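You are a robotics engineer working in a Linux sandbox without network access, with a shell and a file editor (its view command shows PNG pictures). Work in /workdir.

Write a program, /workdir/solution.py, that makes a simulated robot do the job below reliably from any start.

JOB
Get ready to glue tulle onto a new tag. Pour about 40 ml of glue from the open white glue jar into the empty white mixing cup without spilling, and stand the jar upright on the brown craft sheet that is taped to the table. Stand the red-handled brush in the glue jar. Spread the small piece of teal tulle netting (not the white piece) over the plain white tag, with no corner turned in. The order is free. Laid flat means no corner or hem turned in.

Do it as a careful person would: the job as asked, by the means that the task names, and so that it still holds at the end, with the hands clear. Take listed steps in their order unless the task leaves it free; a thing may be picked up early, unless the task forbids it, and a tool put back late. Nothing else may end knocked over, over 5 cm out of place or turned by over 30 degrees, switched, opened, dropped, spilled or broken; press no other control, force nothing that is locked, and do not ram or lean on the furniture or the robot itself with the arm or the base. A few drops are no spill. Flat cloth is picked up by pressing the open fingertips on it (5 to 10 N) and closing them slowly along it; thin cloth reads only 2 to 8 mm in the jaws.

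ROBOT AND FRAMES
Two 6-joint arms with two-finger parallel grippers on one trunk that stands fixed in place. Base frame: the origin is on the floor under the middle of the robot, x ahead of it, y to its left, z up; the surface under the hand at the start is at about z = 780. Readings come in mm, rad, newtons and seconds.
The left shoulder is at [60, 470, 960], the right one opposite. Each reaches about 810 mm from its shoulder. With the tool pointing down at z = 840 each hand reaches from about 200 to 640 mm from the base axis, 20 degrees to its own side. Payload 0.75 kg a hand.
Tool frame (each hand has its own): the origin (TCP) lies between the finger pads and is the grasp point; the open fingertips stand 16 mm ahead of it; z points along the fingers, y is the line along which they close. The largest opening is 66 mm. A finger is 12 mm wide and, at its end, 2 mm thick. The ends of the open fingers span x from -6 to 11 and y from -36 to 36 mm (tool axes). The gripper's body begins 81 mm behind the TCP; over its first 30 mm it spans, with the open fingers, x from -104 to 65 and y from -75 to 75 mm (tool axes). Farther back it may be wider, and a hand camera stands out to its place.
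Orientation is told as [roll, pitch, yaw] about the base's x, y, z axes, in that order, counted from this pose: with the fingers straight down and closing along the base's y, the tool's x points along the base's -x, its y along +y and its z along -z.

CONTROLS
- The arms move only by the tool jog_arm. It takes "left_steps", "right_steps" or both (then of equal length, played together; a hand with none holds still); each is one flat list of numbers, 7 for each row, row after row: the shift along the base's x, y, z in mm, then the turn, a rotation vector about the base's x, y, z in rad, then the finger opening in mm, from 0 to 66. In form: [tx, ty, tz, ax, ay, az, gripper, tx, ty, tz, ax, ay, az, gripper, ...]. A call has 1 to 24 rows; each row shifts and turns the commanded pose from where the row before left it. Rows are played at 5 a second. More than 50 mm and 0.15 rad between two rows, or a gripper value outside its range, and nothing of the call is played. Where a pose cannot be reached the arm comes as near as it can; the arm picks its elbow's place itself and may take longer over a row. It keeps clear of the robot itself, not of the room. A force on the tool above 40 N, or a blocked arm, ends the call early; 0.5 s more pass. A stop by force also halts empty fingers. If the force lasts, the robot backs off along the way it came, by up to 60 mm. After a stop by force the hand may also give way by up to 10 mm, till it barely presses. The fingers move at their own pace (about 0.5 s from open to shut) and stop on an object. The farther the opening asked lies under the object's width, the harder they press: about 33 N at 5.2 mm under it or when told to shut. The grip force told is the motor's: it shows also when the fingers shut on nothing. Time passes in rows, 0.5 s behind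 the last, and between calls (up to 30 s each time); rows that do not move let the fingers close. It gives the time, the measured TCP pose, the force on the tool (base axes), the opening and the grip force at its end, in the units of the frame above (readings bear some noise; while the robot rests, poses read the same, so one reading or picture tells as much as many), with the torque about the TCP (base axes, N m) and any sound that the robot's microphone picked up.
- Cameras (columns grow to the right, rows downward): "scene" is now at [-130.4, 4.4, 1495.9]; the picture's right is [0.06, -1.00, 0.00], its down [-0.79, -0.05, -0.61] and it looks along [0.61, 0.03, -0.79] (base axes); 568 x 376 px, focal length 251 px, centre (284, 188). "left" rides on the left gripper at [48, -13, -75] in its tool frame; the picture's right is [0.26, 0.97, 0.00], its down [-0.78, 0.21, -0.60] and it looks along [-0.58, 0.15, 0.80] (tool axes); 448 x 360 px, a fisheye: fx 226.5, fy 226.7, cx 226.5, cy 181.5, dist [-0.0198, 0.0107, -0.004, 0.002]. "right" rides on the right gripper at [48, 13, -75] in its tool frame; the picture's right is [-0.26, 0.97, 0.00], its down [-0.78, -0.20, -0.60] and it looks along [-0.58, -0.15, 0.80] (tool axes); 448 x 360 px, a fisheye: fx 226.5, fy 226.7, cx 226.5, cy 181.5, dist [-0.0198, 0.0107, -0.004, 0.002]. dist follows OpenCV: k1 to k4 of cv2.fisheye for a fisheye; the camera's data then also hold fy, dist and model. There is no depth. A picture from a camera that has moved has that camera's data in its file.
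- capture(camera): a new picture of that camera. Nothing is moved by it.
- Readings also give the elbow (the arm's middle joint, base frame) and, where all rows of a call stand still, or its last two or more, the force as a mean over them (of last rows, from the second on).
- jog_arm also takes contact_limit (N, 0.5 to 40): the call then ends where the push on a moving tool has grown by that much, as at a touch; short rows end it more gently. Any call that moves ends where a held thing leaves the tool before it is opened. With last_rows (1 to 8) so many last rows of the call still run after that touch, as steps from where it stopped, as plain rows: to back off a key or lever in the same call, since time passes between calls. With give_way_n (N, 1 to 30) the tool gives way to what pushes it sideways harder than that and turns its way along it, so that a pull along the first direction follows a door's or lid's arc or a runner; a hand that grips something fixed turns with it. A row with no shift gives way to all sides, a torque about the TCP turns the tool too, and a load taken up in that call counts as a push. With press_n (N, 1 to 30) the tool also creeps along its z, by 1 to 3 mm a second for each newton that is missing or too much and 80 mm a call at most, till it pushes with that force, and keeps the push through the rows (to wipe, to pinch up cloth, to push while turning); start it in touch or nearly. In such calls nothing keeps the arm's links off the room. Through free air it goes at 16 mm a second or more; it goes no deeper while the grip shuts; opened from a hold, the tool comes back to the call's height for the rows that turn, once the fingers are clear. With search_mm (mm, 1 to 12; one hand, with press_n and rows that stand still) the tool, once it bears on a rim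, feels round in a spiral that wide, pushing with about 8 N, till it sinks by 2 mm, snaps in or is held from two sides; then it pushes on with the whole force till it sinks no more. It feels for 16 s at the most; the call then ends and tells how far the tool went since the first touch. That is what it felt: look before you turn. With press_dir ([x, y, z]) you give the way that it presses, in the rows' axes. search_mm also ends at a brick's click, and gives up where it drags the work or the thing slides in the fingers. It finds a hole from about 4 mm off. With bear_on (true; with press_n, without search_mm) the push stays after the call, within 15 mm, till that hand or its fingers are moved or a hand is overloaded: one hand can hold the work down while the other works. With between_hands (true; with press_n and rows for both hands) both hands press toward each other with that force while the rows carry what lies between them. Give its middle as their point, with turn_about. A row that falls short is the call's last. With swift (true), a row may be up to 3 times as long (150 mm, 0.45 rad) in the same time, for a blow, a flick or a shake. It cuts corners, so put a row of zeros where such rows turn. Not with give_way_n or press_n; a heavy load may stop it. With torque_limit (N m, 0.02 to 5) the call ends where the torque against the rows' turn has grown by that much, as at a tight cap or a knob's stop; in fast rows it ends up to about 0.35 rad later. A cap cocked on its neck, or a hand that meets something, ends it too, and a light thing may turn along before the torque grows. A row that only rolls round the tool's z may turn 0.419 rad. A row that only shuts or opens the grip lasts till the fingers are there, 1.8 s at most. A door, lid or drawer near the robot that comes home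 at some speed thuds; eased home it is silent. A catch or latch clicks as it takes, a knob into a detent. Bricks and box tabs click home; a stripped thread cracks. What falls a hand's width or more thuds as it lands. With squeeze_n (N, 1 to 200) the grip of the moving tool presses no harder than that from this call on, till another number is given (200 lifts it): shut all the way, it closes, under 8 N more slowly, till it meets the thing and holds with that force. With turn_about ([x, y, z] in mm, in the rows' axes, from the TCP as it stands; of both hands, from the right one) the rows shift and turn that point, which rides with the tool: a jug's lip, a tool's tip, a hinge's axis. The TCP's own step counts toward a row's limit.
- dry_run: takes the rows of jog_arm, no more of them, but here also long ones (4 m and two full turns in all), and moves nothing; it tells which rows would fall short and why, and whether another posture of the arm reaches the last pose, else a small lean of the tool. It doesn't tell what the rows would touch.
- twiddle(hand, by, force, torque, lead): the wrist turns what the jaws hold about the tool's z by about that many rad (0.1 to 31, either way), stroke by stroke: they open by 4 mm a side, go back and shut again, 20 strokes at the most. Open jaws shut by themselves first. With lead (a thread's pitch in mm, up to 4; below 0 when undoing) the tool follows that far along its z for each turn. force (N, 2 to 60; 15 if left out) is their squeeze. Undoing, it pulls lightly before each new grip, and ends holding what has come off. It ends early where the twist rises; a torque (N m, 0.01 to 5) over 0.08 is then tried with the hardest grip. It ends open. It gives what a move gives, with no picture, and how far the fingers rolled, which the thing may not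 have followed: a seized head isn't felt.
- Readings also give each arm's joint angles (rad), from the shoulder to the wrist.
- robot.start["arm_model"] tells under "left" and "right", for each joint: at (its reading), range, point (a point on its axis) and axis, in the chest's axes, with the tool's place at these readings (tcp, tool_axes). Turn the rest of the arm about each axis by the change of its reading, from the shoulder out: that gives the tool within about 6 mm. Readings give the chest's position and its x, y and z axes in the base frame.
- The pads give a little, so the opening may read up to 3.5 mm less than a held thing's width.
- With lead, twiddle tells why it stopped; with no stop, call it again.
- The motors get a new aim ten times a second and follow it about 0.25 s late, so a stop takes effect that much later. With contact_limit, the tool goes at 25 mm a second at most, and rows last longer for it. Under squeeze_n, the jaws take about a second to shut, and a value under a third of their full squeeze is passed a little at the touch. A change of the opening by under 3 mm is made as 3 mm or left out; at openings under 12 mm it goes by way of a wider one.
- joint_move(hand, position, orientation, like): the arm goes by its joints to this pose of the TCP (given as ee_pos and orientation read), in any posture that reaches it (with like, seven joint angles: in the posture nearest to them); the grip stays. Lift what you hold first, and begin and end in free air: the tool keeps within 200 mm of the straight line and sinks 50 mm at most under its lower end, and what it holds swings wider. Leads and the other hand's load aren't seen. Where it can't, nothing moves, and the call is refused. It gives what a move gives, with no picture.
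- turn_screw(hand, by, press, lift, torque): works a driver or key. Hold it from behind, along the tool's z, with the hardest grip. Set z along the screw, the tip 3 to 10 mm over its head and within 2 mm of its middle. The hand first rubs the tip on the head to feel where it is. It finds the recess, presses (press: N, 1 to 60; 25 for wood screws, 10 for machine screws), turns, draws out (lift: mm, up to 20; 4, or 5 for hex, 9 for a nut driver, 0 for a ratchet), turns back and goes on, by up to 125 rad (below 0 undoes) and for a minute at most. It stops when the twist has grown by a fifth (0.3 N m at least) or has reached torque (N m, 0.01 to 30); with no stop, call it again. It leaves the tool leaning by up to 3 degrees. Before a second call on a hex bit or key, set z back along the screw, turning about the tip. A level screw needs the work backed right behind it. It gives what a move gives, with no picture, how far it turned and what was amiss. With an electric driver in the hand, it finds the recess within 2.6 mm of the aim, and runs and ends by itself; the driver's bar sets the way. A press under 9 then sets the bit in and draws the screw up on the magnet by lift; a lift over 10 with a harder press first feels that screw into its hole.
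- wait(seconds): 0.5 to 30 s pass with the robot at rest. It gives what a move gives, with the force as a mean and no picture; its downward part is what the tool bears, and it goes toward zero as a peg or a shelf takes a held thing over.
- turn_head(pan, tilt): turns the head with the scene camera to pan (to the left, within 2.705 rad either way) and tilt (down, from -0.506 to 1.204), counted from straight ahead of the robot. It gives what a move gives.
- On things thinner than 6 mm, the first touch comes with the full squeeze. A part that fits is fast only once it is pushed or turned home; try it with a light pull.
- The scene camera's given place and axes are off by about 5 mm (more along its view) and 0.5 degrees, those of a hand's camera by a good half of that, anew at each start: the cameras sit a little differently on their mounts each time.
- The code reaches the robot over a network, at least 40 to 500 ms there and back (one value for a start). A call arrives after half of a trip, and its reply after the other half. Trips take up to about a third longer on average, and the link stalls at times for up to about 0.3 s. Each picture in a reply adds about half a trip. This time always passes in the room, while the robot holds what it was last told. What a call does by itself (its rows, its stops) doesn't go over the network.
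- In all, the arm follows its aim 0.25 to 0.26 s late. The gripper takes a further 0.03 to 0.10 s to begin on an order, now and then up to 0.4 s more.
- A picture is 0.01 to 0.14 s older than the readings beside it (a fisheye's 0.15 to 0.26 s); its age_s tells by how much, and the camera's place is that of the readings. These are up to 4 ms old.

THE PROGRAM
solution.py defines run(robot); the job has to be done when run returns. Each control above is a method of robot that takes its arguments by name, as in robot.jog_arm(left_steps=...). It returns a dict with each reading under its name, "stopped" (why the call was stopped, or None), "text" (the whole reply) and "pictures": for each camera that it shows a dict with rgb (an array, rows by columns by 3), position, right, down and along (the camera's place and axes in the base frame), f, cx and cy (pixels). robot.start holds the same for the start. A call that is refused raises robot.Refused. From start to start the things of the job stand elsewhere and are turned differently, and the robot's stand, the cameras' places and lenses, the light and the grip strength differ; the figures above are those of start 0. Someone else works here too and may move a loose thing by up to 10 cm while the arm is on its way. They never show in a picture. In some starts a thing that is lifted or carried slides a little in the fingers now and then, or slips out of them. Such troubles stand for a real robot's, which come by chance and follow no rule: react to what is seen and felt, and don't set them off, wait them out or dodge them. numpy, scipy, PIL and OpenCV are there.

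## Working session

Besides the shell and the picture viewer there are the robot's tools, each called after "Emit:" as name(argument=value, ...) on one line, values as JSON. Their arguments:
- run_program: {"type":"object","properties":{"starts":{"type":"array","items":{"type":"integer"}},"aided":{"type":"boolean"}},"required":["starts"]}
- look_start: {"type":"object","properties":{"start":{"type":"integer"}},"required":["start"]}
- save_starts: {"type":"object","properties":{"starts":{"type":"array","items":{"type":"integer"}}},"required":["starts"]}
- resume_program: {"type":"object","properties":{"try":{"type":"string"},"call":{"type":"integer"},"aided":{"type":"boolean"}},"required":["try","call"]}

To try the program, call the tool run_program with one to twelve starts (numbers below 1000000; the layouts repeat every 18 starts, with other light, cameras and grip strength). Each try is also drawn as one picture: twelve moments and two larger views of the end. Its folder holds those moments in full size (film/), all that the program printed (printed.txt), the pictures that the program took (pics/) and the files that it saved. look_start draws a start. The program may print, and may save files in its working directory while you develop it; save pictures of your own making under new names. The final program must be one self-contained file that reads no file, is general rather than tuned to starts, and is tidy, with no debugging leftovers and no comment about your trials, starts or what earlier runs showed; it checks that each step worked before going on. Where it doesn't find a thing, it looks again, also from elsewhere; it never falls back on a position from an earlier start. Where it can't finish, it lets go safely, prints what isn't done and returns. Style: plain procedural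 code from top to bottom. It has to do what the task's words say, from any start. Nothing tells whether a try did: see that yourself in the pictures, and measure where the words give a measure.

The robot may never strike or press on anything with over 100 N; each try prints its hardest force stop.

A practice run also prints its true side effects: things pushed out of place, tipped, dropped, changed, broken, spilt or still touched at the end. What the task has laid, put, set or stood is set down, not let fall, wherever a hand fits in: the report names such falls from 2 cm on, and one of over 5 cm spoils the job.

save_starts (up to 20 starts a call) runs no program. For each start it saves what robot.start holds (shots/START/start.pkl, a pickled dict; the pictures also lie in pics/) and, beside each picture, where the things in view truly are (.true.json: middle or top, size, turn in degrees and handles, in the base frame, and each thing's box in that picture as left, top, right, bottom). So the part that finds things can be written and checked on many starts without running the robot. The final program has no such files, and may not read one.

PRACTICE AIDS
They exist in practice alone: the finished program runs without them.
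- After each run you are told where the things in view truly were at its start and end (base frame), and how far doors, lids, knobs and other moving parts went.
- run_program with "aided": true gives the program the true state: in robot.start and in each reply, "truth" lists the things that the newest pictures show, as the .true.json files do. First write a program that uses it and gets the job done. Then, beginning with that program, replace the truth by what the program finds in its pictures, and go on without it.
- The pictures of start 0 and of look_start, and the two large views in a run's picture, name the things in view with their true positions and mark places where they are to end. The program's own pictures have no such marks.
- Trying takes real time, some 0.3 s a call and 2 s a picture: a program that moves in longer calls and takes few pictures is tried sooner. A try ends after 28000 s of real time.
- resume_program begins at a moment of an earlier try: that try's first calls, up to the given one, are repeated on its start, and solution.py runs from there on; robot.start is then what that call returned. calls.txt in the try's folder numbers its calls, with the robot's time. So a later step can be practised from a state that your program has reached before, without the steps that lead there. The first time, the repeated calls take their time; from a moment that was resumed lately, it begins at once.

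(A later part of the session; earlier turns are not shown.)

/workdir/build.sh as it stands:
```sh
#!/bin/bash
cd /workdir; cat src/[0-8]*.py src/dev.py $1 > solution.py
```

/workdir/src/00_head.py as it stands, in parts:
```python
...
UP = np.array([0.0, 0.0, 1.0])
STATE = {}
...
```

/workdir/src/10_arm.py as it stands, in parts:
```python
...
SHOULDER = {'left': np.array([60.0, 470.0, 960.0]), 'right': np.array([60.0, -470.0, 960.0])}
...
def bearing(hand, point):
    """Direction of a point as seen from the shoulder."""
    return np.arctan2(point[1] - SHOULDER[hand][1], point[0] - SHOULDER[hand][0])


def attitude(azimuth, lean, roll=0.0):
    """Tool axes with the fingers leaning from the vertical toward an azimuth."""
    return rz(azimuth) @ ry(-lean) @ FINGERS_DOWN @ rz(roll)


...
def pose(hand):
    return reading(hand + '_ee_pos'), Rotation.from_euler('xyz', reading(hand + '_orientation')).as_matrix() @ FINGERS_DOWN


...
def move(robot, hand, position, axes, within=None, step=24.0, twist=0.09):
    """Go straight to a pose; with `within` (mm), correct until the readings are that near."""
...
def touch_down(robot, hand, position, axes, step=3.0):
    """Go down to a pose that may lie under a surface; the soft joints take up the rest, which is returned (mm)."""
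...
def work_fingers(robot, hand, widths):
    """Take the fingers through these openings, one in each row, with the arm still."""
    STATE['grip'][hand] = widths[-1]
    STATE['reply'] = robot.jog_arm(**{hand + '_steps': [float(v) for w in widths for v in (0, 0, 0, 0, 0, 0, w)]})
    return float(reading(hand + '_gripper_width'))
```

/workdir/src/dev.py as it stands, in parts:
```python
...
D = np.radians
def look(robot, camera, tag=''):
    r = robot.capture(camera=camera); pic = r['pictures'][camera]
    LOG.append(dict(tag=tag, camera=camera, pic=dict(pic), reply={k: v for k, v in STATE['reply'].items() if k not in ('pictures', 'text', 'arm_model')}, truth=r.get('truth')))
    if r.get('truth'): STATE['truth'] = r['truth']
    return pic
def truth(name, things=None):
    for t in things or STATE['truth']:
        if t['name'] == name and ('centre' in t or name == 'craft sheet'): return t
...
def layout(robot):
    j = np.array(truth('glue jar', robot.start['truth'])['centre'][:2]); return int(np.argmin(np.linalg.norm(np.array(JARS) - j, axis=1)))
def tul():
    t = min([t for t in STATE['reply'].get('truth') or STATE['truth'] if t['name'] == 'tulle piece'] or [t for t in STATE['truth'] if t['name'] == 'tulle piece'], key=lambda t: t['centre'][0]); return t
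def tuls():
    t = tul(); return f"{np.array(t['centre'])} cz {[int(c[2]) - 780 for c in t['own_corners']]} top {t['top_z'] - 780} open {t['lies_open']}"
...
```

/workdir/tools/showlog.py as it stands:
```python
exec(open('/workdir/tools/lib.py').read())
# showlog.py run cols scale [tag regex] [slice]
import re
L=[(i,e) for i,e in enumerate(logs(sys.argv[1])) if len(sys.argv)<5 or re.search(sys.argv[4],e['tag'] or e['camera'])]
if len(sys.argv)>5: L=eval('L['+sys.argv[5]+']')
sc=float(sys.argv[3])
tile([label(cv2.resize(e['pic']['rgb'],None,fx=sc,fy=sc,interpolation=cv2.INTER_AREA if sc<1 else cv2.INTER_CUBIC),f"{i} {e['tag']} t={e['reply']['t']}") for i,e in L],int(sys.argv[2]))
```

Emit:
run_program(starts=[0,1,2,3,6,7,10,11,12,14], aided=true)

```text
start 0: the program crashed; ended at 6 s after 3 calls; force stops 0; side effects: none; picture: runs/010_start0/film.png
truly, at the start (base frame, mm): glue jar middle [492.0, 261.0, 822.0], turned 80.0 degrees; mixing cup middle [362.0, 340.0, 805.0], turned 40.0 degrees; craft sheet top [740.0, 120.0, 780.0], turned -90.0 degrees; glue brush middle [338.0, -5.0, 785.0], turned -90.0 degrees; tulle piece middle [490.0, -1.0, 783.0], its own corners [[450.0, 30.0, 780.0], [461.0, -42.0, 781.0], [530.0, -34.0, 781.0], [518.0, 41.0, 782.0]], 99% lying open; white chipboard tag top [370.0, 116.0, 781.0], turned -138.0 degrees; white chipboard tag middle [370.0, 116.0, 781.0], turned -138.0 degrees
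truly, at the end (base frame, mm): glue jar middle [492.0, 261.0, 822.0], turned 80.0 degrees; mixing cup middle [362.0, 340.0, 805.0], turned 40.0 degrees; craft sheet top [740.0, 120.0, 780.0], turned -90.0 degrees; glue brush middle [338.0, -5.0, 785.0], turned -90.0 degrees; tulle piece middle [490.0, -1.0, 783.0], its own corners [[450.0, 30.0, 780.0], [461.0, -42.0, 781.0], [530.0, -34.0, 781.0], [518.0, 41.0, 782.0]], 99% lying open; white chipboard tag top [370.0, 116.0, 781.0], turned -138.0 degrees; heat tool middle [647.0, -429.0, 805.0], turned -65.0 degrees; white chipboard tag middle [370.0, 116.0, 781.0], turned -138.0 degrees
Traceback (most recent call last):
  File "solution.py", line 326, in run
    trial(robot)
    ~~~~~^^^^^^^
  File "solution.py", line 352, in trial
    if attempt == 0: print('L', L, 'lean', round(np.degrees(lean)), 'opening', opening); move(robot, h, c - tip + UP * 120, R)
                                                                                         ~~~~^^^^^^^^^^^^^^^^^^^^^^^^^^^^^^^^^
  File "solution.py", line 147, in move
    stopped = follow(robot, hand, line(pose(hand), goal, step, twist))
  File "solution.py", line 133, in follow
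    raise Unfinished('a pose is out of reach')
<run_path>.Unfinished: a pose is out of reach

start 1: the program ran to its end; ended at 57 s after 27 calls; force stops 0; side effects: none; picture: runs/010_start1/film.png
truly, at the start (base frame, mm): glue jar middle [459.0, 446.0, 822.0], turned -43.0 degrees; mixing cup middle [308.0, 271.0, 805.0], turned -146.0 degrees; craft sheet top [690.0, 70.0, 780.0], turned -90.0 degrees; glue brush middle [288.0, -55.0, 785.0], turned -90.0 degrees; tulle piece middle [440.0, -51.0, 783.0], its own corners [[400.0, -20.0, 780.0], [411.0, -92.0, 781.0], [480.0, -84.0, 781.0], [468.0, -9.0, 782.0]], 99% lying open; white chipboard tag top [448.0, 129.0, 781.0], turned -145.0 degrees; white chipboard tag middle [448.0, 129.0, 781.0], turned -145.0 degrees
truly, at the end (base frame, mm): glue jar middle [459.0, 446.0, 822.0], turned -43.0 degrees; mixing cup middle [308.0, 271.0, 805.0], turned -146.0 degrees; craft sheet top [690.0, 70.0, 780.0], turned -90.0 degrees; glue brush middle [288.0, -55.0, 785.0], turned -90.0 degrees; tulle piece middle [445.0, 128.0, 786.0], its own corners [[404.0, 150.0, 798.0], [419.0, 89.0, 780.0], [488.0, 101.0, 782.0], [465.0, 171.0, 782.0]], 88% lying open; white chipboard tag top [448.0, 129.0, 781.0], turned -145.0 degrees; white chipboard tag middle [448.0, 129.0, 781.0], turned -145.0 degrees; decorated tag middle [685.0, 49.0, 792.0], turned -87.0 degrees; tulle piece middle [638.0, 291.0, 783.0], its own corners [[575.0, 336.0, 781.0], [578.0, 239.0, 781.0], [700.0, 238.0, 781.0], [697.0, 345.0, 782.0]], 92% lying open; brown chipboard tag middle [600.0, 430.0, 781.0], turned -87.0 degrees; paper towel middle [639.0, -199.0, 782.0], its own corners [[611.0, -116.0, 782.0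], [561.0, -238.0, 781.0], [668.0, -282.0, 780.0], [718.0, -160.0, 781.0]], 100% lying open; heat tool middle [597.0, -479.0, 805.0], turned -65.0 degrees; glue jar lid middle [777.0, -75.0, 787.0], turned -90.0 degrees; dream stamp middle [750.0, 435.0, 793.0], turned -84.0 degrees
truly, parts that move: heat tool switch slides from 0 (shut) to 10 (open) mm: 0 at the start, 0 to 0 on the way, 0 at the end

start 2: the program crashed; ended at 47 s after 24 calls; force stops 0; side effects: tulle teal is still touched; picture: runs/010_start2/film.png
truly, at the start (base frame, mm): glue jar middle [502.0, 291.0, 822.0], turned -167.0 degrees; mixing cup middle [491.0, 174.0, 805.0], turned 109.0 degrees; craft sheet top [740.0, 70.0, 780.0], turned -90.0 degrees; glue brush middle [338.0, -55.0, 785.0], turned -90.0 degrees; tulle piece middle [490.0, -51.0, 783.0], its own corners [[450.0, -20.0, 780.0], [461.0, -92.0, 781.0], [530.0, -84.0, 781.0], [518.0, -9.0, 782.0]], 99% lying open; white chipboard tag top [451.0, 74.0, 781.0], turned -76.0 degrees; white chipboard tag middle [451.0, 74.0, 781.0], turned -76.0 degrees; tulle piece middle [688.0, 291.0, 783.0], its own corners [[625.0, 336.0, 781.0], [628.0, 239.0, 781.0], [750.0, 238.0, 781.0], [747.0, 345.0, 782.0]], 92% lying open
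truly, at the end (base frame, mm): glue jar middle [502.0, 291.0, 822.0], turned -167.0 degrees; mixing cup middle [491.0, 174.0, 805.0], turned 109.0 degrees; craft sheet top [740.0, 70.0, 780.0], turned -90.0 degrees; glue brush middle [338.0, -55.0, 785.0], turned -90.0 degrees; tulle piece middle [511.0, -55.0, 784.0], its own corners [[470.0, -53.0, 807.0], [509.0, -103.0, 780.0], [561.0, -58.0, 782.0], [505.0, -6.0, 784.0]], 91% lying open; white chipboard tag top [449.0, 84.0, 781.0], turned -76.0 degrees; white chipboard tag middle [449.0, 84.0, 781.0], turned -76.0 degrees; paper towel middle [689.0, -199.0, 782.0], its own corners [[661.0, -116.0, 782.0], [611.0, -238.0, 781.0], [718.0, -282.0, 780.0], [768.0, -160.0, 781.0]], 100% lying open; decorated tag middle [735.0, 49.0, 792.0], turned -87.0 degrees; glue jar lid middle [827.0, -75.0, 787.0], turned -90.0 degrees; tulle piece middle [688.0, 291.0, 783.0], its own corners [[625.0, 336.0, 781.0], [628.0, 239.0, 781.0], [750.0, 238.0, 781.0], [747.0, 345.0, 782.0]], 92% lying open; heat tool middle [647.0, -479.0, 805.0], turned -65.0 degrees
Traceback (most recent call last):
  File "solution.py", line 326, in run
    trial(robot)
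    ~~~~~^^^^^^^
  File "solution.py", line 372, in trial
    move(robot, h, g + UP * 50, R, step=6); look(robot, h, 'pressed'); print(' PRESSED', tuls())
    ~~~~^^^^^^^^^^^^^^^^^^^^^^^^^^^^^^^^^^
  File "solution.py", line 147, in move
    stopped = follow(robot, hand, line(pose(hand), goal, step, twist))
  File "solution.py", line 133, in follow
    raise Unfinished('a pose is out of reach')
<run_path>.Unfinished: a pose is out of reach

start 3: the program ran to its end; ended at 72 s after 47 calls; force stops 0; side effects: none; picture: runs/010_start3/film.png
truly, at the start (base frame, mm): glue jar middle [483.0, 422.0, 822.0], turned -56.0 degrees; mixing cup middle [300.0, 343.0, 805.0], turned -153.0 degrees; craft sheet top [690.0, -30.0, 780.0], turned -90.0 degrees; glue brush middle [288.0, -155.0, 785.0], turned -90.0 degrees; tulle piece middle [440.0, -151.0, 783.0], its own corners [[400.0, -120.0, 780.0], [411.0, -192.0, 781.0], [480.0, -184.0, 781.0], [468.0, -109.0, 782.0]], 99% lying open; white chipboard tag top [353.0, 182.0, 781.0], turned 12.0 degrees; white chipboard tag middle [353.0, 182.0, 781.0], turned 12.0 degrees
truly, at the end (base frame, mm): glue jar middle [483.0, 422.0, 822.0], turned -56.0 degrees; mixing cup middle [300.0, 343.0, 805.0], turned -153.0 degrees; craft sheet top [690.0, -30.0, 780.0], turned -90.0 degrees; glue brush middle [288.0, -155.0, 785.0], turned -90.0 degrees; tulle piece middle [352.0, 182.0, 787.0], its own corners [[318.0, 214.0, 802.0], [327.0, 139.0, 786.0], [394.0, 156.0, 782.0], [376.0, 221.0, 785.0]], 87% lying open; white chipboard tag top [353.0, 182.0, 781.0], turned 12.0 degrees; white chipboard tag middle [353.0, 182.0, 781.0], turned 12.0 degrees; brown chipboard tag middle [600.0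, 330.0, 781.0], turned -87.0 degrees; tulle piece middle [638.0, 191.0, 783.0], its own corners [[575.0, 236.0, 781.0], [578.0, 139.0, 781.0], [700.0, 138.0, 781.0], [697.0, 245.0, 782.0]], 92% lying open; heat tool middle [597.0, -579.0, 805.0], turned -65.0 degrees; decorated tag middle [685.0, -51.0, 792.0], turned -87.0 degrees; grey chipboard tag middle [600.0, 530.0, 781.0], turned -88.0 degrees; dream stamp middle [750.0, 335.0, 793.0], turned -84.0 degrees

start 6: the program ran to its end; ended at 81 s after 47 calls; force stops 0; side effects: none; picture: runs/010_start6/film.png
truly, at the start (base frame, mm): glue jar middle [405.0, 181.0, 822.0], turned -79.0 degrees; mixing cup middle [359.0, 297.0, 805.0], turned 107.0 degrees; craft sheet top [690.0, 70.0, 780.0], turned -90.0 degrees; glue brush middle [288.0, -55.0, 785.0], turned -90.0 degrees; tulle piece middle [440.0, -51.0, 783.0], its own corners [[400.0, -20.0, 780.0], [411.0, -92.0, 781.0], [480.0, -84.0, 781.0], [468.0, -9.0, 782.0]], 99% lying open; white chipboard tag top [377.0, 74.0, 781.0], turned -86.0 degrees; white chipboard tag middle [377.0, 74.0, 781.0], turned -86.0 degrees
truly, at the end (base frame, mm): glue jar middle [405.0, 181.0, 822.0], turned -79.0 degrees; mixing cup middle [359.0, 297.0, 805.0], turned 107.0 degrees; craft sheet top [690.0, 70.0, 780.0], turned -90.0 degrees; glue brush middle [288.0, -55.0, 785.0], turned -90.0 degrees; tulle piece middle [440.0, -65.0, 787.0], its own corners [[396.0, -52.0, 804.0], [434.0, -112.0, 780.0], [490.0, -70.0, 780.0], [446.0, -22.0, 791.0]], 84% lying open; white chipboard tag top [377.0, 74.0, 781.0], turned -86.0 degrees; white chipboard tag middle [377.0, 74.0, 781.0], turned -86.0 degrees; paper towel middle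 [639.0, -199.0, 782.0], its own corners [[611.0, -116.0, 782.0], [561.0, -238.0, 781.0], [668.0, -282.0, 780.0], [718.0, -160.0, 781.0]], 100% lying open; decorated tag middle [685.0, 49.0, 792.0], turned -87.0 degrees; glue jar lid middle [777.0, -75.0, 787.0], turned -90.0 degrees; heat tool middle [597.0, -479.0, 805.0], turned -65.0 degrees; tulle piece middle [638.0, 291.0, 783.0], its own corners [[575.0, 336.0, 781.0], [578.0, 239.0, 781.0], [700.0, 238.0, 781.0], [697.0, 345.0, 782.0]], 92% lying open

start 7: the program ran to its end; ended at 92 s after 59 calls; force stops 0; side effects: none; picture: runs/010_start7/film.png
truly, at the start (base frame, mm): glue jar middle [437.0, 342.0, 822.0], turned 111.0 degrees; mixing cup middle [314.0, 261.0, 805.0], turned -131.0 degrees; craft sheet top [690.0, 70.0, 780.0], turned -90.0 degrees; glue brush middle [288.0, -55.0, 785.0], turned -90.0 degrees; tulle piece middle [440.0, -51.0, 783.0], its own corners [[400.0, -20.0, 780.0], [411.0, -92.0, 781.0], [480.0, -84.0, 781.0], [468.0, -9.0, 782.0]], 99% lying open; white chipboard tag top [464.0, 196.0, 782.0], turned -22.0 degrees; white chipboard tag middle [464.0, 196.0, 781.0], turned -22.0 degrees; brown chipboard tag middle [600.0, 430.0, 781.0], turned -87.0 degrees; tulle piece middle [638.0, 291.0, 783.0], its own corners [[575.0, 336.0, 781.0], [578.0, 238.0, 781.0], [700.0, 238.0, 781.0], [697.0, 345.0, 782.0]], 92% lying open
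truly, at the end (base frame, mm): glue jar middle [437.0, 342.0, 822.0], turned 111.0 degrees; mixing cup middle [314.0, 261.0, 805.0], turned -131.0 degrees; craft sheet top [690.0, 70.0, 780.0], turned -90.0 degrees; glue brush middle [288.0, -55.0, 785.0], turned -90.0 degrees; tulle piece middle [467.0, 200.0, 786.0], its own corners [[417.0, 210.0, 791.0], [456.0, 154.0, 782.0], [517.0, 188.0, 785.0], [478.0, 243.0, 787.0]], 90% lying open; white chipboard tag top [465.0, 195.0, 782.0], turned -22.0 degrees; white chipboard tag middle [465.0, 195.0, 781.0], turned -22.0 degrees; tulle piece middle [638.0, 291.0, 783.0], its own corners [[575.0, 336.0, 781.0], [578.0, 238.0, 781.0], [700.0, 238.0, 781.0], [697.0, 345.0, 782.0]], 92% lying open; decorated tag middle [685.0, 49.0, 792.0], turned -87.0 degrees; brown chipboard tag middle [600.0, 430.0, 781.0], turned -87.0 degrees; dream stamp middle [750.0, 435.0, 793.0], turned -84.0 degrees; heat tool switch middle [602.0, -491.0, 834.0], slid to 0.0 (shut 0.0, open 10.0); heat tool middle [597.0, -479.0, 805.0], turned -65.0 degrees; glue jar lid middle [777.0, -75.0, 787.0], turned -90.0 degrees; thanks stamp middle [740.0, 525.0, 793.0], turned -93.0 degrees; paper towel middle [639.0, -199.0, 782.0], its own corners [[611.0, -116.0, 782.0], [561.0, -238.0, 781.0], [667.0, -282.0, 780.0], [718.0, -160.0, 781.0]], 100% lying open
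truly, parts that move: heat tool switch slides from 0 (shut) to 10 (open) mm: 0 at the start, 0 to 0 on the way, 0 at the end

start 10: the program ran to its end; ended at 46 s after 27 calls; force stops 0; side effects: none; picture: runs/010_start10/film.png
truly, at the start (base frame, mm): glue jar middle [419.0, 249.0, 822.0], turned 84.0 degrees; mixing cup middle [309.0, 356.0, 805.0], turned -153.0 degrees; craft sheet top [690.0, 70.0, 780.0], turned -90.0 degrees; glue brush middle [288.0, -55.0, 785.0], turned -90.0 degrees; tulle piece middle [440.0, -51.0, 783.0], its own corners [[400.0, -20.0, 780.0], [411.0, -92.0, 781.0], [480.0, -84.0, 781.0], [468.0, -9.0, 782.0]], 99% lying open; white chipboard tag top [433.0, 109.0, 781.0], turned 47.0 degrees; white chipboard tag middle [433.0, 109.0, 781.0], turned 47.0 degrees
truly, at the end (base frame, mm): glue jar middle [419.0, 249.0, 822.0], turned 84.0 degrees; mixing cup middle [309.0, 356.0, 805.0], turned -153.0 degrees; glue brush middle [288.0, -55.0, 785.0], turned -90.0 degrees; tulle piece middle [434.0, 104.0, 784.0], its own corners [[394.0, 138.0, 782.0], [403.0, 66.0, 781.0], [472.0, 70.0, 782.0], [464.0, 144.0, 783.0]], 97% lying open; white chipboard tag top [433.0, 109.0, 781.0], turned 47.0 degrees; white chipboard tag middle [433.0, 109.0, 781.0], turned 47.0 degrees; decorated tag middle [685.0, 49.0, 792.0], turned -87.0 degrees; tulle piece middle [638.0, 291.0, 783.0], its own corners [[575.0, 336.0, 781.0], [578.0, 238.0, 781.0], [700.0, 238.0, 781.0], [697.0, 345.0, 782.0]], 92% lying open; brown chipboard tag middle [600.0, 430.0, 781.0], turned -87.0 degrees; paper towel middle [639.0, -199.0, 782.0], its own corners [[611.0, -116.0, 782.0], [561.0, -238.0, 781.0], [667.0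, -282.0, 780.0], [718.0, -160.0, 781.0]], 100% lying open; heat tool middle [597.0, -479.0, 805.0], turned -65.0 degrees; glue jar lid middle [777.0, -75.0, 787.0], turned -90.0 degrees

start 11: the program ran to its end; ended at 55 s after 34 calls; force stops 1, the hardest at 40 N; side effects: none; picture: runs/010_start11/film.png
truly, at the start (base frame, mm): glue jar middle [423.0, 470.0, 822.0], turned 128.0 degrees; mixing cup middle [271.0, 485.0, 805.0], turned -111.0 degrees; craft sheet top [690.0, -30.0, 780.0], turned -90.0 degrees; glue brush middle [288.0, -155.0, 785.0], turned -90.0 degrees; tulle piece middle [440.0, -151.0, 783.0], its own corners [[400.0, -120.0, 780.0], [411.0, -192.0, 781.0], [480.0, -184.0, 781.0], [468.0, -109.0, 782.0]], 99% lying open; white chipboard tag top [352.0, 313.0, 781.0], turned 139.0 degrees; heat tool switch middle [602.0, -590.0, 834.0], slid to 0.0 (shut 0.0, open 10.0); heat tool middle [597.0, -579.0, 805.0], turned -65.0 degrees; paper towel middle [639.0, -299.0, 782.0], its own corners [[611.0, -216.0, 782.0], [561.0, -338.0, 781.0], [668.0, -382.0, 780.0], [718.0, -260.0, 781.0]], 100% lying open; white chipboard tag middle [352.0, 313.0, 781.0], turned 139.0 degrees; sponge middle [715.0, -580.0, 796.0]
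truly, at the end (base frame, mm): glue jar middle [423.0, 470.0, 822.0], turned 128.0 degrees; mixing cup middle [271.0, 485.0, 805.0], turned -111.0 degrees; craft sheet top [690.0, -30.0, 780.0], turned -90.0 degrees; glue brush middle [288.0, -155.0, 785.0], turned -90.0 degrees; tulle piece middle [359.0, 311.0, 787.0], its own corners [[312.0, 302.0, 799.0], [366.0, 262.0, 790.0], [410.0, 316.0, 782.0], [347.0, 360.0, 784.0]], 93% lying open; white chipboard tag top [352.0, 313.0, 781.0], turned 139.0 degrees; white chipboard tag middle [352.0, 313.0, 781.0], turned 139.0 degrees; brown chipboard tag middle [600.0, 330.0, 781.0], turned -87.0 degrees; tulle piece middle [638.0, 191.0, 783.0], its own corners [[575.0, 236.0, 781.0], [578.0, 139.0, 781.0], [700.0, 138.0, 781.0], [697.0, 245.0, 782.0]], 92% lying open; grey chipboard tag middle [600.0, 530.0, 781.0], turned -88.0 degrees; dream stamp middle [750.0, 335.0, 793.0], turned -84.0 degrees; heat tool middle [597.0, -579.0, 805.0], turned -65.0 degrees; thanks stamp middle [740.0, 425.0, 793.0], turned -93.0 degrees
truly, parts that move: heat tool switch slides from 0 (shut) to 10 (open) mm: 0 at the start, 0 to 0 on the way, 0 at the end

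start 12: the program ran to its end; ended at 94 s after 66 calls; force stops 0; side effects: none; picture: runs/010_start12/film.png
truly, at the start (base frame, mm): glue jar middle [388.0, 258.0, 822.0], turned 92.0 degrees; mixing cup middle [357.0, 429.0, 805.0], turned 167.0 degrees; craft sheet top [690.0, -30.0, 780.0], turned -90.0 degrees; glue brush middle [288.0, -155.0, 785.0], turned -90.0 degrees; tulle piece middle [440.0, -151.0, 783.0], its own corners [[400.0, -120.0, 780.0], [411.0, -192.0, 781.0], [480.0, -184.0, 781.0], [468.0, -109.0, 782.0]], 99% lying open; white chipboard tag top [353.0, 127.0, 781.0], turned -144.0 degrees; white chipboard tag middle [353.0, 127.0, 781.0], turned -144.0 degrees
truly, at the end (base frame, mm): glue jar middle [388.0, 258.0, 822.0], turned 92.0 degrees; mixing cup middle [357.0, 429.0, 805.0], turned 167.0 degrees; craft sheet top [690.0, -30.0, 780.0], turned -90.0 degrees; glue brush middle [288.0, -155.0, 785.0], turned -90.0 degrees; tulle piece middle [353.0, 119.0, 786.0], its own corners [[308.0, 138.0, 792.0], [332.0, 74.0, 781.0], [399.0, 97.0, 782.0], [369.0, 165.0, 783.0]], 93% lying open; white chipboard tag top [353.0, 126.0, 781.0], turned -143.0 degrees; white chipboard tag middle [353.0, 126.0, 781.0], turned -143.0 degrees; tulle piece middle [638.0, 191.0, 783.0], its own corners [[575.0, 236.0, 781.0], [578.0, 138.0, 781.0], [700.0, 138.0, 781.0], [697.0, 245.0, 782.0]], 92% lying open; brown chipboard tag middle [600.0, 330.0, 781.0], turned -87.0 degrees; decorated tag middle [685.0, -51.0, 792.0], turned -87.0 degrees; heat tool middle [597.0, -579.0, 805.0], turned -65.0 degrees

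start 14: the program ran to its end; ended at 54 s after 34 calls; force stops 0; side effects: none; picture: runs/010_start14/film.png
truly, at the start (base frame, mm): glue jar middle [463.0, 307.0, 822.0], turned -150.0 degrees; mixing cup middle [425.0, 441.0, 805.0], turned 167.0 degrees; craft sheet top [690.0, 70.0, 780.0], turned -90.0 degrees; glue brush middle [288.0, -55.0, 785.0], turned -90.0 degrees; tulle piece middle [440.0, -51.0, 783.0], its own corners [[400.0, -20.0, 780.0], [411.0, -92.0, 781.0], [480.0, -84.0, 781.0], [468.0, -9.0, 782.0]], 99% lying open; white chipboard tag top [330.0, 206.0, 781.0], turned 110.0 degrees; white chipboard tag middle [330.0, 206.0, 781.0], turned 110.0 degrees; brown chipboard tag middle [600.0, 430.0, 781.0], turned -87.0 degrees
truly, at the end (base frame, mm): glue jar middle [463.0, 307.0, 822.0], turned -150.0 degrees; mixing cup middle [425.0, 441.0, 805.0], turned 167.0 degrees; craft sheet top [690.0, 70.0, 780.0], turned -90.0 degrees; glue brush middle [288.0, -55.0, 785.0], turned -90.0 degrees; tulle piece middle [329.0, 200.0, 785.0], its own corners [[300.0, 236.0, 780.0], [297.0, 164.0, 782.0], [367.0, 168.0, 780.0], [356.0, 238.0, 783.0]], 89% lying open; white chipboard tag top [331.0, 205.0, 781.0], turned 109.0 degrees; white chipboard tag middle [331.0, 205.0, 781.0], turned 109.0 degrees; tulle piece middle [638.0, 291.0, 783.0], its own corners [[575.0, 336.0, 781.0], [578.0, 239.0, 781.0], [700.0, 238.0, 781.0], [697.0, 345.0, 782.0]], 92% lying open; brown chipboard tag middle [600.0, 430.0, 781.0], turned -87.0 degrees; decorated tag middle [685.0, 49.0, 792.0], turned -87.0 degrees; heat tool middle [597.0, -479.0, 805.0], turned -65.0 degrees
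```

```bash
cd /workdir; cat runs/010_*/dev.txt
```

```text
L 0 lean 14 opening 16
L 1 lean 16 opening 20
 tilt 0 read 0.0 short 10 w 1.2 slid -1 [437. -49. 784.] cz [19, 0, 1, 3] top 19.0 open 0.8
 PLACED [446. 129. 786.] cz [18, 0, 2, 2] top 18.0 open 0.88
 PRESSED [445. 128. 786.] cz [18, 0, 2, 2] top 19.0 open 0.88
L 10 lean 16 opening 20
 tilt 0 read -0.2 short 13 w 1.3 slid 0 [444. -57. 784.] cz [5, 3, 7, 13] top 18.0 open 0.79
 PLACED [434. 108. 785.] cz [6, 1, 3, 3] top 14.0 open 0.91
 PRESSED [434. 104. 784.] cz [2, 1, 2, 3] top 11.0 open 0.97
L 11 lean 40 opening 24
 tilt 0 read -0.2 short 14 w 1.5 slid -1 [ 442. -156.  785.] cz [7, 10, 2, 13] top 14.0 open 0.78
 PLACED [357. 313. 785.] cz [11, 6, 3, 4] top 13.0 open 0.91
 PRESSED [359. 311. 787.] cz [19, 10, 2, 4] top 20.0 open 0.93
L 12 lean 40 opening 16
 tilt 0 read -0.1 short 15 w 0.0 slid 3 [ 445. -154.  783.] cz [3, 0, 1, 4] top 8.0 open 0.97
 tilt -2.5 read -2.6 short 17 w 0.0 slid 0 [ 445. -151.  783.] cz [1, 0, 0, 2] top 9.0 open 0.98
 tilt -2.5 read -2.8 short 15 w 0.0 slid -1 [ 444. -152.  783.] cz [7, 0, 0, 3] top 13.0 open 0.96
 tilt 0.0 read 0.0 short 21 w 0.0 slid 0 [ 444. -150.  784.] cz [6, 0, 0, 2] top 12.0 open 0.96
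 tilt 0.0 read -0.3 short 15 w 1.4 slid -2 [ 447. -157.  785.] cz [0, 0, 18, 3] top 18.0 open 0.8
 PLACED [351. 123. 786.] cz [7, 1, 2, 3] top 13.0 open 0.91
 PRESSED [353. 119. 786.] cz [12, 1, 2, 3] top 16.0 open 0.93
L 14 lean 16 opening 14
 tilt 0 read 0.2 short 14 w 0.0 slid 3 [446. -55. 784.] cz [2, 0, 1, 7] top 18.0 open 0.91
 tilt -2.5 read -2.6 short 15 w 0.6 slid 1 [450. -57. 784.] cz [0, 0, 1, 6] top 17.0 open 0.79
 PLACED [325. 203. 786.] cz [1, 2, 1, 2] top 19.0 open 0.87
 PRESSED [329. 200. 785.] cz [0, 2, 0, 3] top 17.0 open 0.89
L 2 lean 24 opening 24
 tilt 0 read 0.2 short 14 w 1.2 slid 3 [494. -52. 784.] cz [23, 8, 1, 4] top 23.0 open 0.84
 PLACED [509. -52. 784.] cz [25, 0, 2, 5] top 25.0 open 0.93
L 3 lean 40 opening 20
 tilt 0 read 0.3 short 14 w 0.0 slid -8 [ 437. -163.  784.] cz [7, 0, 0, 8] top 13.0 open 0.97
 tilt 2.5 read 2.6 short 20 w 0.0 slid 0 [ 436. -162.  783.] cz [5, 0, 0, 2] top 9.0 open 0.99
 tilt 2.5 read 2.2 short 14 w 1.6 slid 4 [ 441. -162.  788.] cz [3, 11, 26, 7] top 26.0 open 0.67
 PLACED [353. 183. 789.] cz [28, 6, 4, 7] top 30.0 open 0.83
 PRESSED [352. 182. 787.] cz [22, 6, 2, 5] top 26.0 open 0.87
L 6 lean 16 opening 12
 tilt 0 read 0.1 short 12 w 0.0 slid 0 [442. -55. 785.] cz [3, 0, 1, 7] top 22.0 open 0.9
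 tilt -2.5 read -2.9 short 13 w 0.0 slid -5 [439. -61. 784.] cz [1, 0, 0, 4] top 13.0 open 0.95
 tilt 0.0 read 0.0 short 13 w 0.0 slid 3 [443. -63. 785.] cz [10, 2, 6, 12] top 16.0 open 0.82
 tilt -2.5 read -2.8 short 13 w 0.0 slid -5 [439. -65. 786.] cz [11, 0, 0, 18] top 21.0 open 0.85
 tilt 0.0 read -0.2 short 13 w 0.0 slid 1 [440. -68. 786.] cz [19, 0, 0, 16] top 20.0 open 0.83
L 7 lean 16 opening 16
 tilt 0 read 0.2 short 11 w 0.0 slid 0 [444. -55. 784.] cz [20, 0, 0, 6] top 20.0 open 0.81
 tilt 0.0 read 0.5 short 15 w 0.0 slid 2 [446. -53. 784.] cz [16, 2, 1, 2] top 16.0 open 0.93
 tilt -2.5 read -2.6 short 11 w 0.0 slid -6 [444. -61. 784.] cz [13, 0, 1, 1] top 14.0 open 0.9
 tilt 0.0 read 0.5 short 11 w 1.4 slid -3 [443. -69. 786.] cz [19, 0, 8, 13] top 19.0 open 0.74
 PLACED [465. 198. 787.] cz [16, 2, 7, 13] top 19.0 open 0.87
 PRESSED [467. 200. 786.] cz [11, 2, 5, 7] top 17.0 open 0.9
```

```bash
cd /workdir && cut -c1-220 runs/010_start2/calls.txt | sed -n 6,24p; grep -i -n "force\|stop" runs/010_start11/calls.txt | cut -c1-300 | head; python3 tools/showlog.py runs/010_start2 4 0.75 'down|shut|lift|up'
```

```text
6 14.3 s jog_arm
7 14.3 s capture
8 19.0 s jog_arm
9 19.1 s capture
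10 21.3 s jog_arm
11 22.1 s jog_arm
12 22.2 s capture
13 24.0 s jog_arm
14 29.4 s jog_arm
15 30.4 s jog_arm
16 31.2 s jog_arm
17 32.0 s jog_arm
18 34.2 s jog_arm
19 36.6 s jog_arm
20 36.7 s capture
21 40.9 s jog_arm
22 41.7 s jog_arm
23 44.5 s jog_arm
24 47.1 s wait
```

View /workdir/view/a.png

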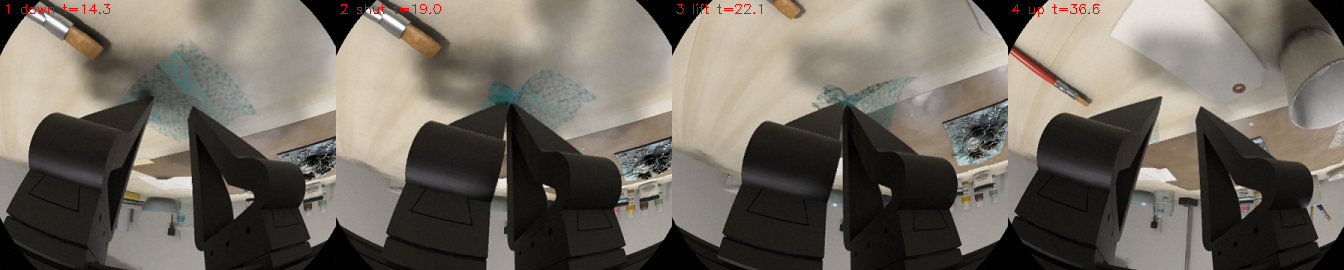

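```bash
cd /workdir
cat > tools/e10.py <<'E'
def reach(h, c, az):
    return next(D(l) for l in range(0, 70, 2) if np.linalg.norm(c + UP * 30 - 216 * attitude(az, D(l))[:, 2] - SHOULDER[h]) < 585)
def trial(robot):
    L = layout(robot)
    opening, extra, press = {0: (26, 4, 8), 1: (26, 10, 8), 3: (26, 4, 8), 6: (32, 4, 8), 7: (26, 4, 4), 10: (26, 10, 12), 11: (32, 10, 8), 12: (26, 10, 4), 13: (22, 6, 8), 14: (32, 10, 4), 15: (22, 6, 12)}[L]; h = 'left'; shut = 0
    tag = np.array(truth('white chipboard tag')['centre']) if truth('white chipboard tag') else None
    move(robot, 'right', [300, -470, 1050], attitude(0, 0)); STATE['reply'] = robot.turn_head(pan=0.1, tilt=0.9); look(robot, 'scene')
    if tag is None: tag = np.array(truth('white chipboard tag')['centre'])
    STATE['reply'] = robot.turn_head(pan=2, tilt=-0.5)
    for attempt in range(3):
        c = np.array(tul()['centre']); c[2] = 781
        az = bearing(h, c); lean = reach(h, c, az); R = attitude(az, lean); tip = 16 * R[:, 2] - UP * 6 * np.sin(lean)
        STATE['grip'][h] = opening
        if attempt == 0: print('L', L, 'lean', round(np.degrees(lean)), opening, extra, press); move(robot, h, c - tip + UP * 90, R)
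        move(robot, h, c - tip + UP * 20, R, within=3, step=15)
        s = touch_down(robot, h, c - tip - UP * 12, R); z = pose(h)[0][2]
        w = work_fingers(robot, h, [w for w in np.arange(opening - 4, shut + 3, -4) for _ in (0, 1)] + [shut] * 4)
        p = pose(h)[0]
        move(robot, h, p + UP * 40, R, step=6, within=5); look(robot, h, 'lift'); print(f' w {w}', tuls())
        if tul()['centre'][2] > 797: break
    else: return
    az = bearing(h, tag); R = attitude(az, lean); tip = 16 * R[:, 2] - UP * 6 * np.sin(lean)
    g = tag - tip; g[2] = z + 1
    st = move(robot, h, g + UP * 45, R, step=15, within=3)
    if st: print(st)
    move(robot, h, g + UP * 15, R, step=6, within=2)
    s = touch_down(robot, h, g - UP * press, R)
    work_fingers(robot, h, list(np.arange(shut + 6, opening + extra + 1, 4)) + [opening + extra] * 2)
    move(robot, h, g + UP * 50, R, step=6); look(robot, h, 'up'); print(f' PLACED {s:.0f}', tuls())
    for k, roll in enumerate((60, -60, 0)):
        c = np.array(tul()['centre']); c[2] = 781; STATE['grip'][h] = 18; g = c + UP * 17; R = attitude(az, 0, D(roll))
        move(robot, h, g + UP * 30, R, within=2, step=12)
        s = touch_down(robot, h, g - UP * press, R)
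        work_fingers(robot, h, [22, 26, 30, 30])
        move(robot, h, g + UP * 45, R, step=6); look(robot, h, 'spread'); print(f' SPREAD {roll} {s:.0f}', tuls())
    print(' tag moved', np.array(truth('white chipboard tag')['centre']) - tag)
E
./build.sh tools/e10.py
```

```text
(no output)
```

Emit:
run_program(starts=[0,1,3,7,10,11,12,14], aided=true)

```text
start 0: the program ran to its end; ended at 85 s after 38 calls; force stops 0; side effects: none; picture: runs/011_start0/film.png
truly, at the start (base frame, mm): glue jar middle [492.0, 261.0, 822.0], turned 80.0 degrees; mixing cup middle [362.0, 340.0, 805.0], turned 40.0 degrees; craft sheet top [740.0, 120.0, 780.0], turned -90.0 degrees; glue brush middle [338.0, -5.0, 785.0], turned -90.0 degrees; tulle piece middle [490.0, -1.0, 783.0], its own corners [[450.0, 30.0, 780.0], [461.0, -42.0, 781.0], [530.0, -34.0, 781.0], [518.0, 41.0, 782.0]], 99% lying open; white chipboard tag top [370.0, 116.0, 781.0], turned -138.0 degrees; white chipboard tag middle [370.0, 116.0, 781.0], turned -138.0 degrees
truly, at the end (base frame, mm): glue jar middle [492.0, 261.0, 822.0], turned 80.0 degrees; mixing cup middle [362.0, 340.0, 805.0], turned 40.0 degrees; glue brush middle [338.0, -5.0, 785.0], turned -90.0 degrees; tulle piece middle [382.0, 108.0, 786.0], its own corners [[347.0, 132.0, 802.0], [353.0, 68.0, 782.0], [422.0, 77.0, 782.0], [406.0, 148.0, 793.0]], 90% lying open; white chipboard tag top [380.0, 112.0, 781.0], turned -141.0 degrees; white chipboard tag middle [380.0, 112.0, 781.0], turned -141.0 degrees; decorated tag middle [736.0, 99.0, 792.0], turned -87.0 degrees; tulle piece middle [688.0, 341.0, 783.0], its own corners [[625.0, 386.0, 781.0], [628.0, 288.0, 781.0], [750.0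, 288.0, 781.0], [747.0, 395.0, 782.0]], 92% lying open; paper towel middle [689.0, -149.0, 782.0], its own corners [[661.0, -66.0, 782.0], [611.0, -188.0, 781.0], [717.0, -232.0, 780.0], [768.0, -110.0, 781.0]], 100% lying open; heat tool middle [647.0, -429.0, 805.0], turned -65.0 degrees

start 1: the program ran to its end; ended at 98 s after 43 calls; force stops 0; side effects: none; picture: runs/011_start1/film.png
truly, at the start (base frame, mm): glue jar middle [459.0, 446.0, 822.0], turned -43.0 degrees; mixing cup middle [308.0, 271.0, 805.0], turned -146.0 degrees; craft sheet top [690.0, 70.0, 780.0], turned -90.0 degrees; glue brush middle [288.0, -55.0, 785.0], turned -90.0 degrees; tulle piece middle [440.0, -51.0, 783.0], its own corners [[400.0, -20.0, 780.0], [411.0, -92.0, 781.0], [480.0, -84.0, 781.0], [468.0, -9.0, 782.0]], 99% lying open; white chipboard tag top [448.0, 129.0, 781.0], turned -145.0 degrees; white chipboard tag middle [448.0, 129.0, 781.0], turned -145.0 degrees
truly, at the end (base frame, mm): craft sheet top [690.0, 70.0, 780.0], turned -90.0 degrees; glue brush middle [288.0, -55.0, 785.0], turned -90.0 degrees; tulle piece middle [453.0, 146.0, 787.0], its own corners [[409.0, 166.0, 793.0], [431.0, 101.0, 782.0], [498.0, 120.0, 784.0], [474.0, 190.0, 796.0]], 96% lying open; white chipboard tag top [450.0, 129.0, 781.0], turned -146.0 degrees; white chipboard tag middle [450.0, 129.0, 781.0], turned -146.0 degrees; tulle piece middle [638.0, 291.0, 783.0], its own corners [[575.0, 336.0, 781.0], [578.0, 239.0, 781.0], [700.0, 238.0, 781.0], [697.0, 345.0, 782.0]], 92% lying open; decorated tag middle [685.0, 49.0, 792.0], turned -87.0 degrees; brown chipboard tag middle [600.0, 430.0, 781.0], turned -87.0 degrees; paper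 towel middle [639.0, -199.0, 782.0], its own corners [[611.0, -116.0, 782.0], [561.0, -238.0, 781.0], [668.0, -282.0, 780.0], [718.0, -160.0, 781.0]], 100% lying open; heat tool middle [597.0, -479.0, 805.0], turned -65.0 degrees; glue jar lid middle [777.0, -75.0, 787.0], turned -90.0 degrees; dream stamp middle [750.0, 435.0, 793.0], turned -84.0 degrees
truly, parts that move: heat tool switch slides from 0 (shut) to 10 (open) mm: 0 at the start, 0 to 0 on the way, 0 at the end

start 3: the program ran to its end; ended at 80 s after 47 calls; force stops 0; side effects: none; picture: runs/011_start3/film.png
truly, at the start (base frame, mm): glue jar middle [483.0, 422.0, 822.0], turned -56.0 degrees; mixing cup middle [300.0, 343.0, 805.0], turned -153.0 degrees; craft sheet top [690.0, -30.0, 780.0], turned -90.0 degrees; glue brush middle [288.0, -155.0, 785.0], turned -90.0 degrees; tulle piece middle [440.0, -151.0, 783.0], its own corners [[400.0, -120.0, 780.0], [411.0, -192.0, 781.0], [480.0, -184.0, 781.0], [468.0, -109.0, 782.0]], 99% lying open; white chipboard tag top [353.0, 182.0, 781.0], turned 12.0 degrees; white chipboard tag middle [353.0, 182.0, 781.0], turned 12.0 degrees
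truly, at the end (base frame, mm): glue jar middle [483.0, 422.0, 822.0], turned -56.0 degrees; mixing cup middle [300.0, 343.0, 805.0], turned -153.0 degrees; craft sheet top [690.0, -30.0, 780.0], turned -90.0 degrees; glue brush middle [288.0, -155.0, 785.0], turned -90.0 degrees; tulle piece middle [364.0, 173.0, 787.0], its own corners [[320.0, 189.0, 801.0], [347.0, 125.0, 783.0], [411.0, 153.0, 781.0], [377.0, 219.0, 797.0]], 94% lying open; white chipboard tag top [356.0, 181.0, 782.0], turned 12.0 degrees; white chipboard tag middle [356.0, 181.0, 781.0], turned 12.0 degrees; brown chipboard tag middle [600.0, 330.0, 781.0], turned -87.0 degrees; decorated tag middle [685.0, -51.0, 792.0], turned -87.0 degrees; heat tool middle [597.0, -579.0, 805.0], turned -65.0 degrees; dream stamp middle [750.0, 335.0, 793.0], turned -84.0 degrees

start 7: the program ran to its end; ended at 84 s after 39 calls; force stops 0; side effects: none; picture: runs/011_start7/film.png
truly, at the start (base frame, mm): glue jar middle [437.0, 342.0, 822.0], turned 111.0 degrees; mixing cup middle [314.0, 261.0, 805.0], turned -131.0 degrees; craft sheet top [690.0, 70.0, 780.0], turned -90.0 degrees; glue brush middle [288.0, -55.0, 785.0], turned -90.0 degrees; tulle piece middle [440.0, -51.0, 783.0], its own corners [[400.0, -20.0, 780.0], [411.0, -92.0, 781.0], [480.0, -84.0, 781.0], [468.0, -9.0, 782.0]], 99% lying open; white chipboard tag top [464.0, 196.0, 782.0], turned -22.0 degrees; white chipboard tag middle [464.0, 196.0, 781.0], turned -22.0 degrees; brown chipboard tag middle [600.0, 430.0, 781.0], turned -87.0 degrees; tulle piece middle [638.0, 291.0, 783.0], its own corners [[575.0, 336.0, 781.0], [578.0, 238.0, 781.0], [700.0, 238.0, 781.0], [697.0, 345.0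, 782.0]], 92% lying open
truly, at the end (base frame, mm): glue jar middle [437.0, 342.0, 822.0], turned 111.0 degrees; craft sheet top [690.0, 70.0, 780.0], turned -90.0 degrees; glue brush middle [288.0, -55.0, 785.0], turned -90.0 degrees; tulle piece middle [470.0, 211.0, 787.0], its own corners [[419.0, 224.0, 786.0], [458.0, 165.0, 782.0], [518.0, 195.0, 800.0], [482.0, 254.0, 782.0]], 90% lying open; white chipboard tag top [464.0, 196.0, 782.0], turned -22.0 degrees; white chipboard tag middle [464.0, 196.0, 781.0], turned -22.0 degrees; tulle piece middle [638.0, 291.0, 783.0], its own corners [[575.0, 336.0, 781.0], [578.0, 238.0, 781.0], [700.0, 238.0, 781.0], [697.0, 345.0, 782.0]], 92% lying open; decorated tag middle [685.0, 49.0, 792.0], turned -87.0 degrees; brown chipboard tag middle [600.0, 430.0, 781.0], turned -87.0 degrees; dream stamp middle [750.0, 435.0, 793.0], turned -84.0 degrees; heat tool middle [597.0, -479.0, 805.0], turned -65.0 degrees; glue jar lid middle [777.0, -75.0, 787.0], turned -90.0 degrees; thanks stamp middle [740.0, 525.0, 793.0], turned -93.0 degrees

start 10: the program ran to its end; ended at 86 s after 38 calls; force stops 0; side effects: none; picture: runs/011_start10/film.png
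truly, at the start (base frame, mm): glue jar middle [419.0, 249.0, 822.0], turned 84.0 degrees; mixing cup middle [309.0, 356.0, 805.0], turned -153.0 degrees; craft sheet top [690.0, 70.0, 780.0], turned -90.0 degrees; glue brush middle [288.0, -55.0, 785.0], turned -90.0 degrees; tulle piece middle [440.0, -51.0, 783.0], its own corners [[400.0, -20.0, 780.0], [411.0, -92.0, 781.0], [480.0, -84.0, 781.0], [468.0, -9.0, 782.0]], 99% lying open; white chipboard tag top [433.0, 109.0, 781.0], turned 47.0 degrees; white chipboard tag middle [433.0, 109.0, 781.0], turned 47.0 degrees
truly, at the end (base frame, mm): glue jar middle [419.0, 249.0, 822.0], turned 84.0 degrees; glue brush middle [288.0, -55.0, 785.0], turned -90.0 degrees; tulle piece middle [435.0, 107.0, 790.0], its own corners [[416.0, 109.0, 817.0], [415.0, 62.0, 781.0], [476.0, 94.0, 788.0], [461.0, 135.0, 810.0]], 70% lying open; white chipboard tag top [435.0, 105.0, 781.0], turned 45.0 degrees; white chipboard tag middle [435.0, 105.0, 781.0], turned 45.0 degrees; decorated tag middle [685.0, 49.0, 792.0], turned -87.0 degrees; tulle piece middle [638.0, 291.0, 783.0], its own corners [[575.0, 336.0, 781.0], [578.0, 238.0, 781.0], [700.0, 238.0, 781.0], [697.0, 345.0, 782.0]], 92% lying open; paper towel middle [639.0, -199.0, 782.0], its own corners [[611.0, -116.0, 782.0], [561.0, -238.0, 781.0], [667.0, -282.0, 780.0], [718.0, -160.0, 781.0]], 100% lying open; glue jar lid middle [777.0, -75.0, 787.0], turned -90.0 degrees; heat tool middle [597.0, -479.0, 805.0], turned -65.0 degrees

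start 11: the program ran to its end; ended at 79 s after 46 calls; force stops 0; side effects: none; picture: runs/011_start11/film.png
truly, at the start (base frame, mm): glue jar middle [423.0, 470.0, 822.0], turned 128.0 degrees; mixing cup middle [271.0, 485.0, 805.0], turned -111.0 degrees; craft sheet top [690.0, -30.0, 780.0], turned -90.0 degrees; glue brush middle [288.0, -155.0, 785.0], turned -90.0 degrees; tulle piece middle [440.0, -151.0, 783.0], its own corners [[400.0, -120.0, 780.0], [411.0, -192.0, 781.0], [480.0, -184.0, 781.0], [468.0, -109.0, 782.0]], 99% lying open; white chipboard tag top [352.0, 313.0, 781.0], turned 139.0 degrees; heat tool switch middle [602.0, -590.0, 834.0], slid to 0.0 (shut 0.0, open 10.0); heat tool middle [597.0, -579.0, 805.0], turned -65.0 degrees; paper towel middle [639.0, -299.0, 782.0], its own corners [[611.0, -216.0, 782.0], [561.0, -338.0, 781.0], [668.0, -382.0, 780.0], [718.0, -260.0, 781.0]], 100% lying open; white chipboard tag middle [352.0, 313.0, 781.0], turned 139.0 degrees; sponge middle [715.0, -580.0, 796.0]
truly, at the end (base frame, mm): glue jar middle [423.0, 470.0, 822.0], turned 128.0 degrees; mixing cup middle [271.0, 485.0, 805.0], turned -111.0 degrees; glue brush middle [288.0, -155.0, 785.0], turned -90.0 degrees; tulle piece middle [356.0, 294.0, 787.0], its own corners [[307.0, 299.0, 788.0], [357.0, 244.0, 789.0], [406.0, 291.0, 792.0], [353.0, 343.0, 794.0]], 95% lying open; white chipboard tag top [357.0, 310.0, 781.0], turned 139.0 degrees; white chipboard tag middle [357.0, 310.0, 781.0], turned 139.0 degrees; brown chipboard tag middle [600.0, 330.0, 781.0], turned -87.0 degrees; tulle piece middle [638.0, 191.0, 783.0], its own corners [[575.0, 236.0, 781.0], [578.0, 139.0, 781.0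], [700.0, 138.0, 781.0], [697.0, 245.0, 782.0]], 92% lying open; grey chipboard tag middle [600.0, 530.0, 781.0], turned -88.0 degrees; dream stamp middle [750.0, 335.0, 793.0], turned -84.0 degrees; heat tool middle [597.0, -579.0, 805.0], turned -65.0 degrees
truly, parts that move: heat tool switch slides from 0 (shut) to 10 (open) mm: 0 at the start, 0 to 0 on the way, 0 at the end

start 12: the program ran to its end; ended at 49 s after 24 calls; force stops 0; side effects: none; picture: runs/011_start12/film.png
truly, at the start (base frame, mm): glue jar middle [388.0, 258.0, 822.0], turned 92.0 degrees; mixing cup middle [357.0, 429.0, 805.0], turned 167.0 degrees; craft sheet top [690.0, -30.0, 780.0], turned -90.0 degrees; glue brush middle [288.0, -155.0, 785.0], turned -90.0 degrees; tulle piece middle [440.0, -151.0, 783.0], its own corners [[400.0, -120.0, 780.0], [411.0, -192.0, 781.0], [480.0, -184.0, 781.0], [468.0, -109.0, 782.0]], 99% lying open; white chipboard tag top [353.0, 127.0, 781.0], turned -144.0 degrees; white chipboard tag middle [353.0, 127.0, 781.0], turned -144.0 degrees
truly, at the end (base frame, mm): craft sheet top [690.0, -30.0, 780.0], turned -90.0 degrees; glue brush middle [288.0, -155.0, 785.0], turned -90.0 degrees; tulle piece middle [457.0, -144.0, 783.0], its own corners [[410.0, -127.0, 788.0], [439.0, -190.0, 780.0], [504.0, -165.0, 781.0], [471.0, -96.0, 782.0]], 97% lying open; paper towel middle [639.0, -299.0, 782.0], its own corners [[611.0, -216.0, 782.0], [561.0, -338.0, 781.0], [667.0, -382.0, 780.0], [718.0, -260.0, 781.0]], 100% lying open; decorated tag middle [685.0, -51.0, 792.0], turned -87.0 degrees; white chipboard tag middle [353.0, 127.0, 781.0], turned -144.0 degrees; glue jar lid middle [777.0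, -175.0, 787.0], turned -90.0 degrees; heat tool middle [597.0, -579.0, 805.0], turned -65.0 degrees

start 14: the program ran to its end; ended at 77 s after 40 calls; force stops 0; side effects: none; picture: runs/011_start14/film.png
truly, at the start (base frame, mm): glue jar middle [463.0, 307.0, 822.0], turned -150.0 degrees; mixing cup middle [425.0, 441.0, 805.0], turned 167.0 degrees; craft sheet top [690.0, 70.0, 780.0], turned -90.0 degrees; glue brush middle [288.0, -55.0, 785.0], turned -90.0 degrees; tulle piece middle [440.0, -51.0, 783.0], its own corners [[400.0, -20.0, 780.0], [411.0, -92.0, 781.0], [480.0, -84.0, 781.0], [468.0, -9.0, 782.0]], 99% lying open; white chipboard tag top [330.0, 206.0, 781.0], turned 110.0 degrees; white chipboard tag middle [330.0, 206.0, 781.0], turned 110.0 degrees; brown chipboard tag middle [600.0, 430.0, 781.0], turned -87.0 degrees
truly, at the end (base frame, mm): glue jar middle [463.0, 307.0, 822.0], turned -150.0 degrees; mixing cup middle [425.0, 441.0, 805.0], turned 167.0 degrees; glue brush middle [288.0, -55.0, 785.0], turned -90.0 degrees; tulle piece middle [320.0, 190.0, 787.0], its own corners [[276.0, 212.0, 800.0], [303.0, 148.0, 790.0], [368.0, 167.0, 785.0], [332.0, 233.0, 787.0]], 85% lying open; white chipboard tag top [327.0, 201.0, 781.0], turned 109.0 degrees; white chipboard tag middle [327.0, 201.0, 781.0], turned 109.0 degrees; tulle piece middle [638.0, 291.0, 783.0], its own corners [[575.0, 336.0, 781.0], [578.0, 239.0, 781.0], [700.0, 238.0, 781.0], [697.0, 345.0, 782.0]], 92% lying open; brown chipboard tag middle [600.0, 430.0, 781.0], turned -87.0 degrees; decorated tag middle [685.0, 49.0, 792.0], turned -87.0 degrees; heat tool middle [597.0, -479.0, 805.0], turned -65.0 degrees
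```

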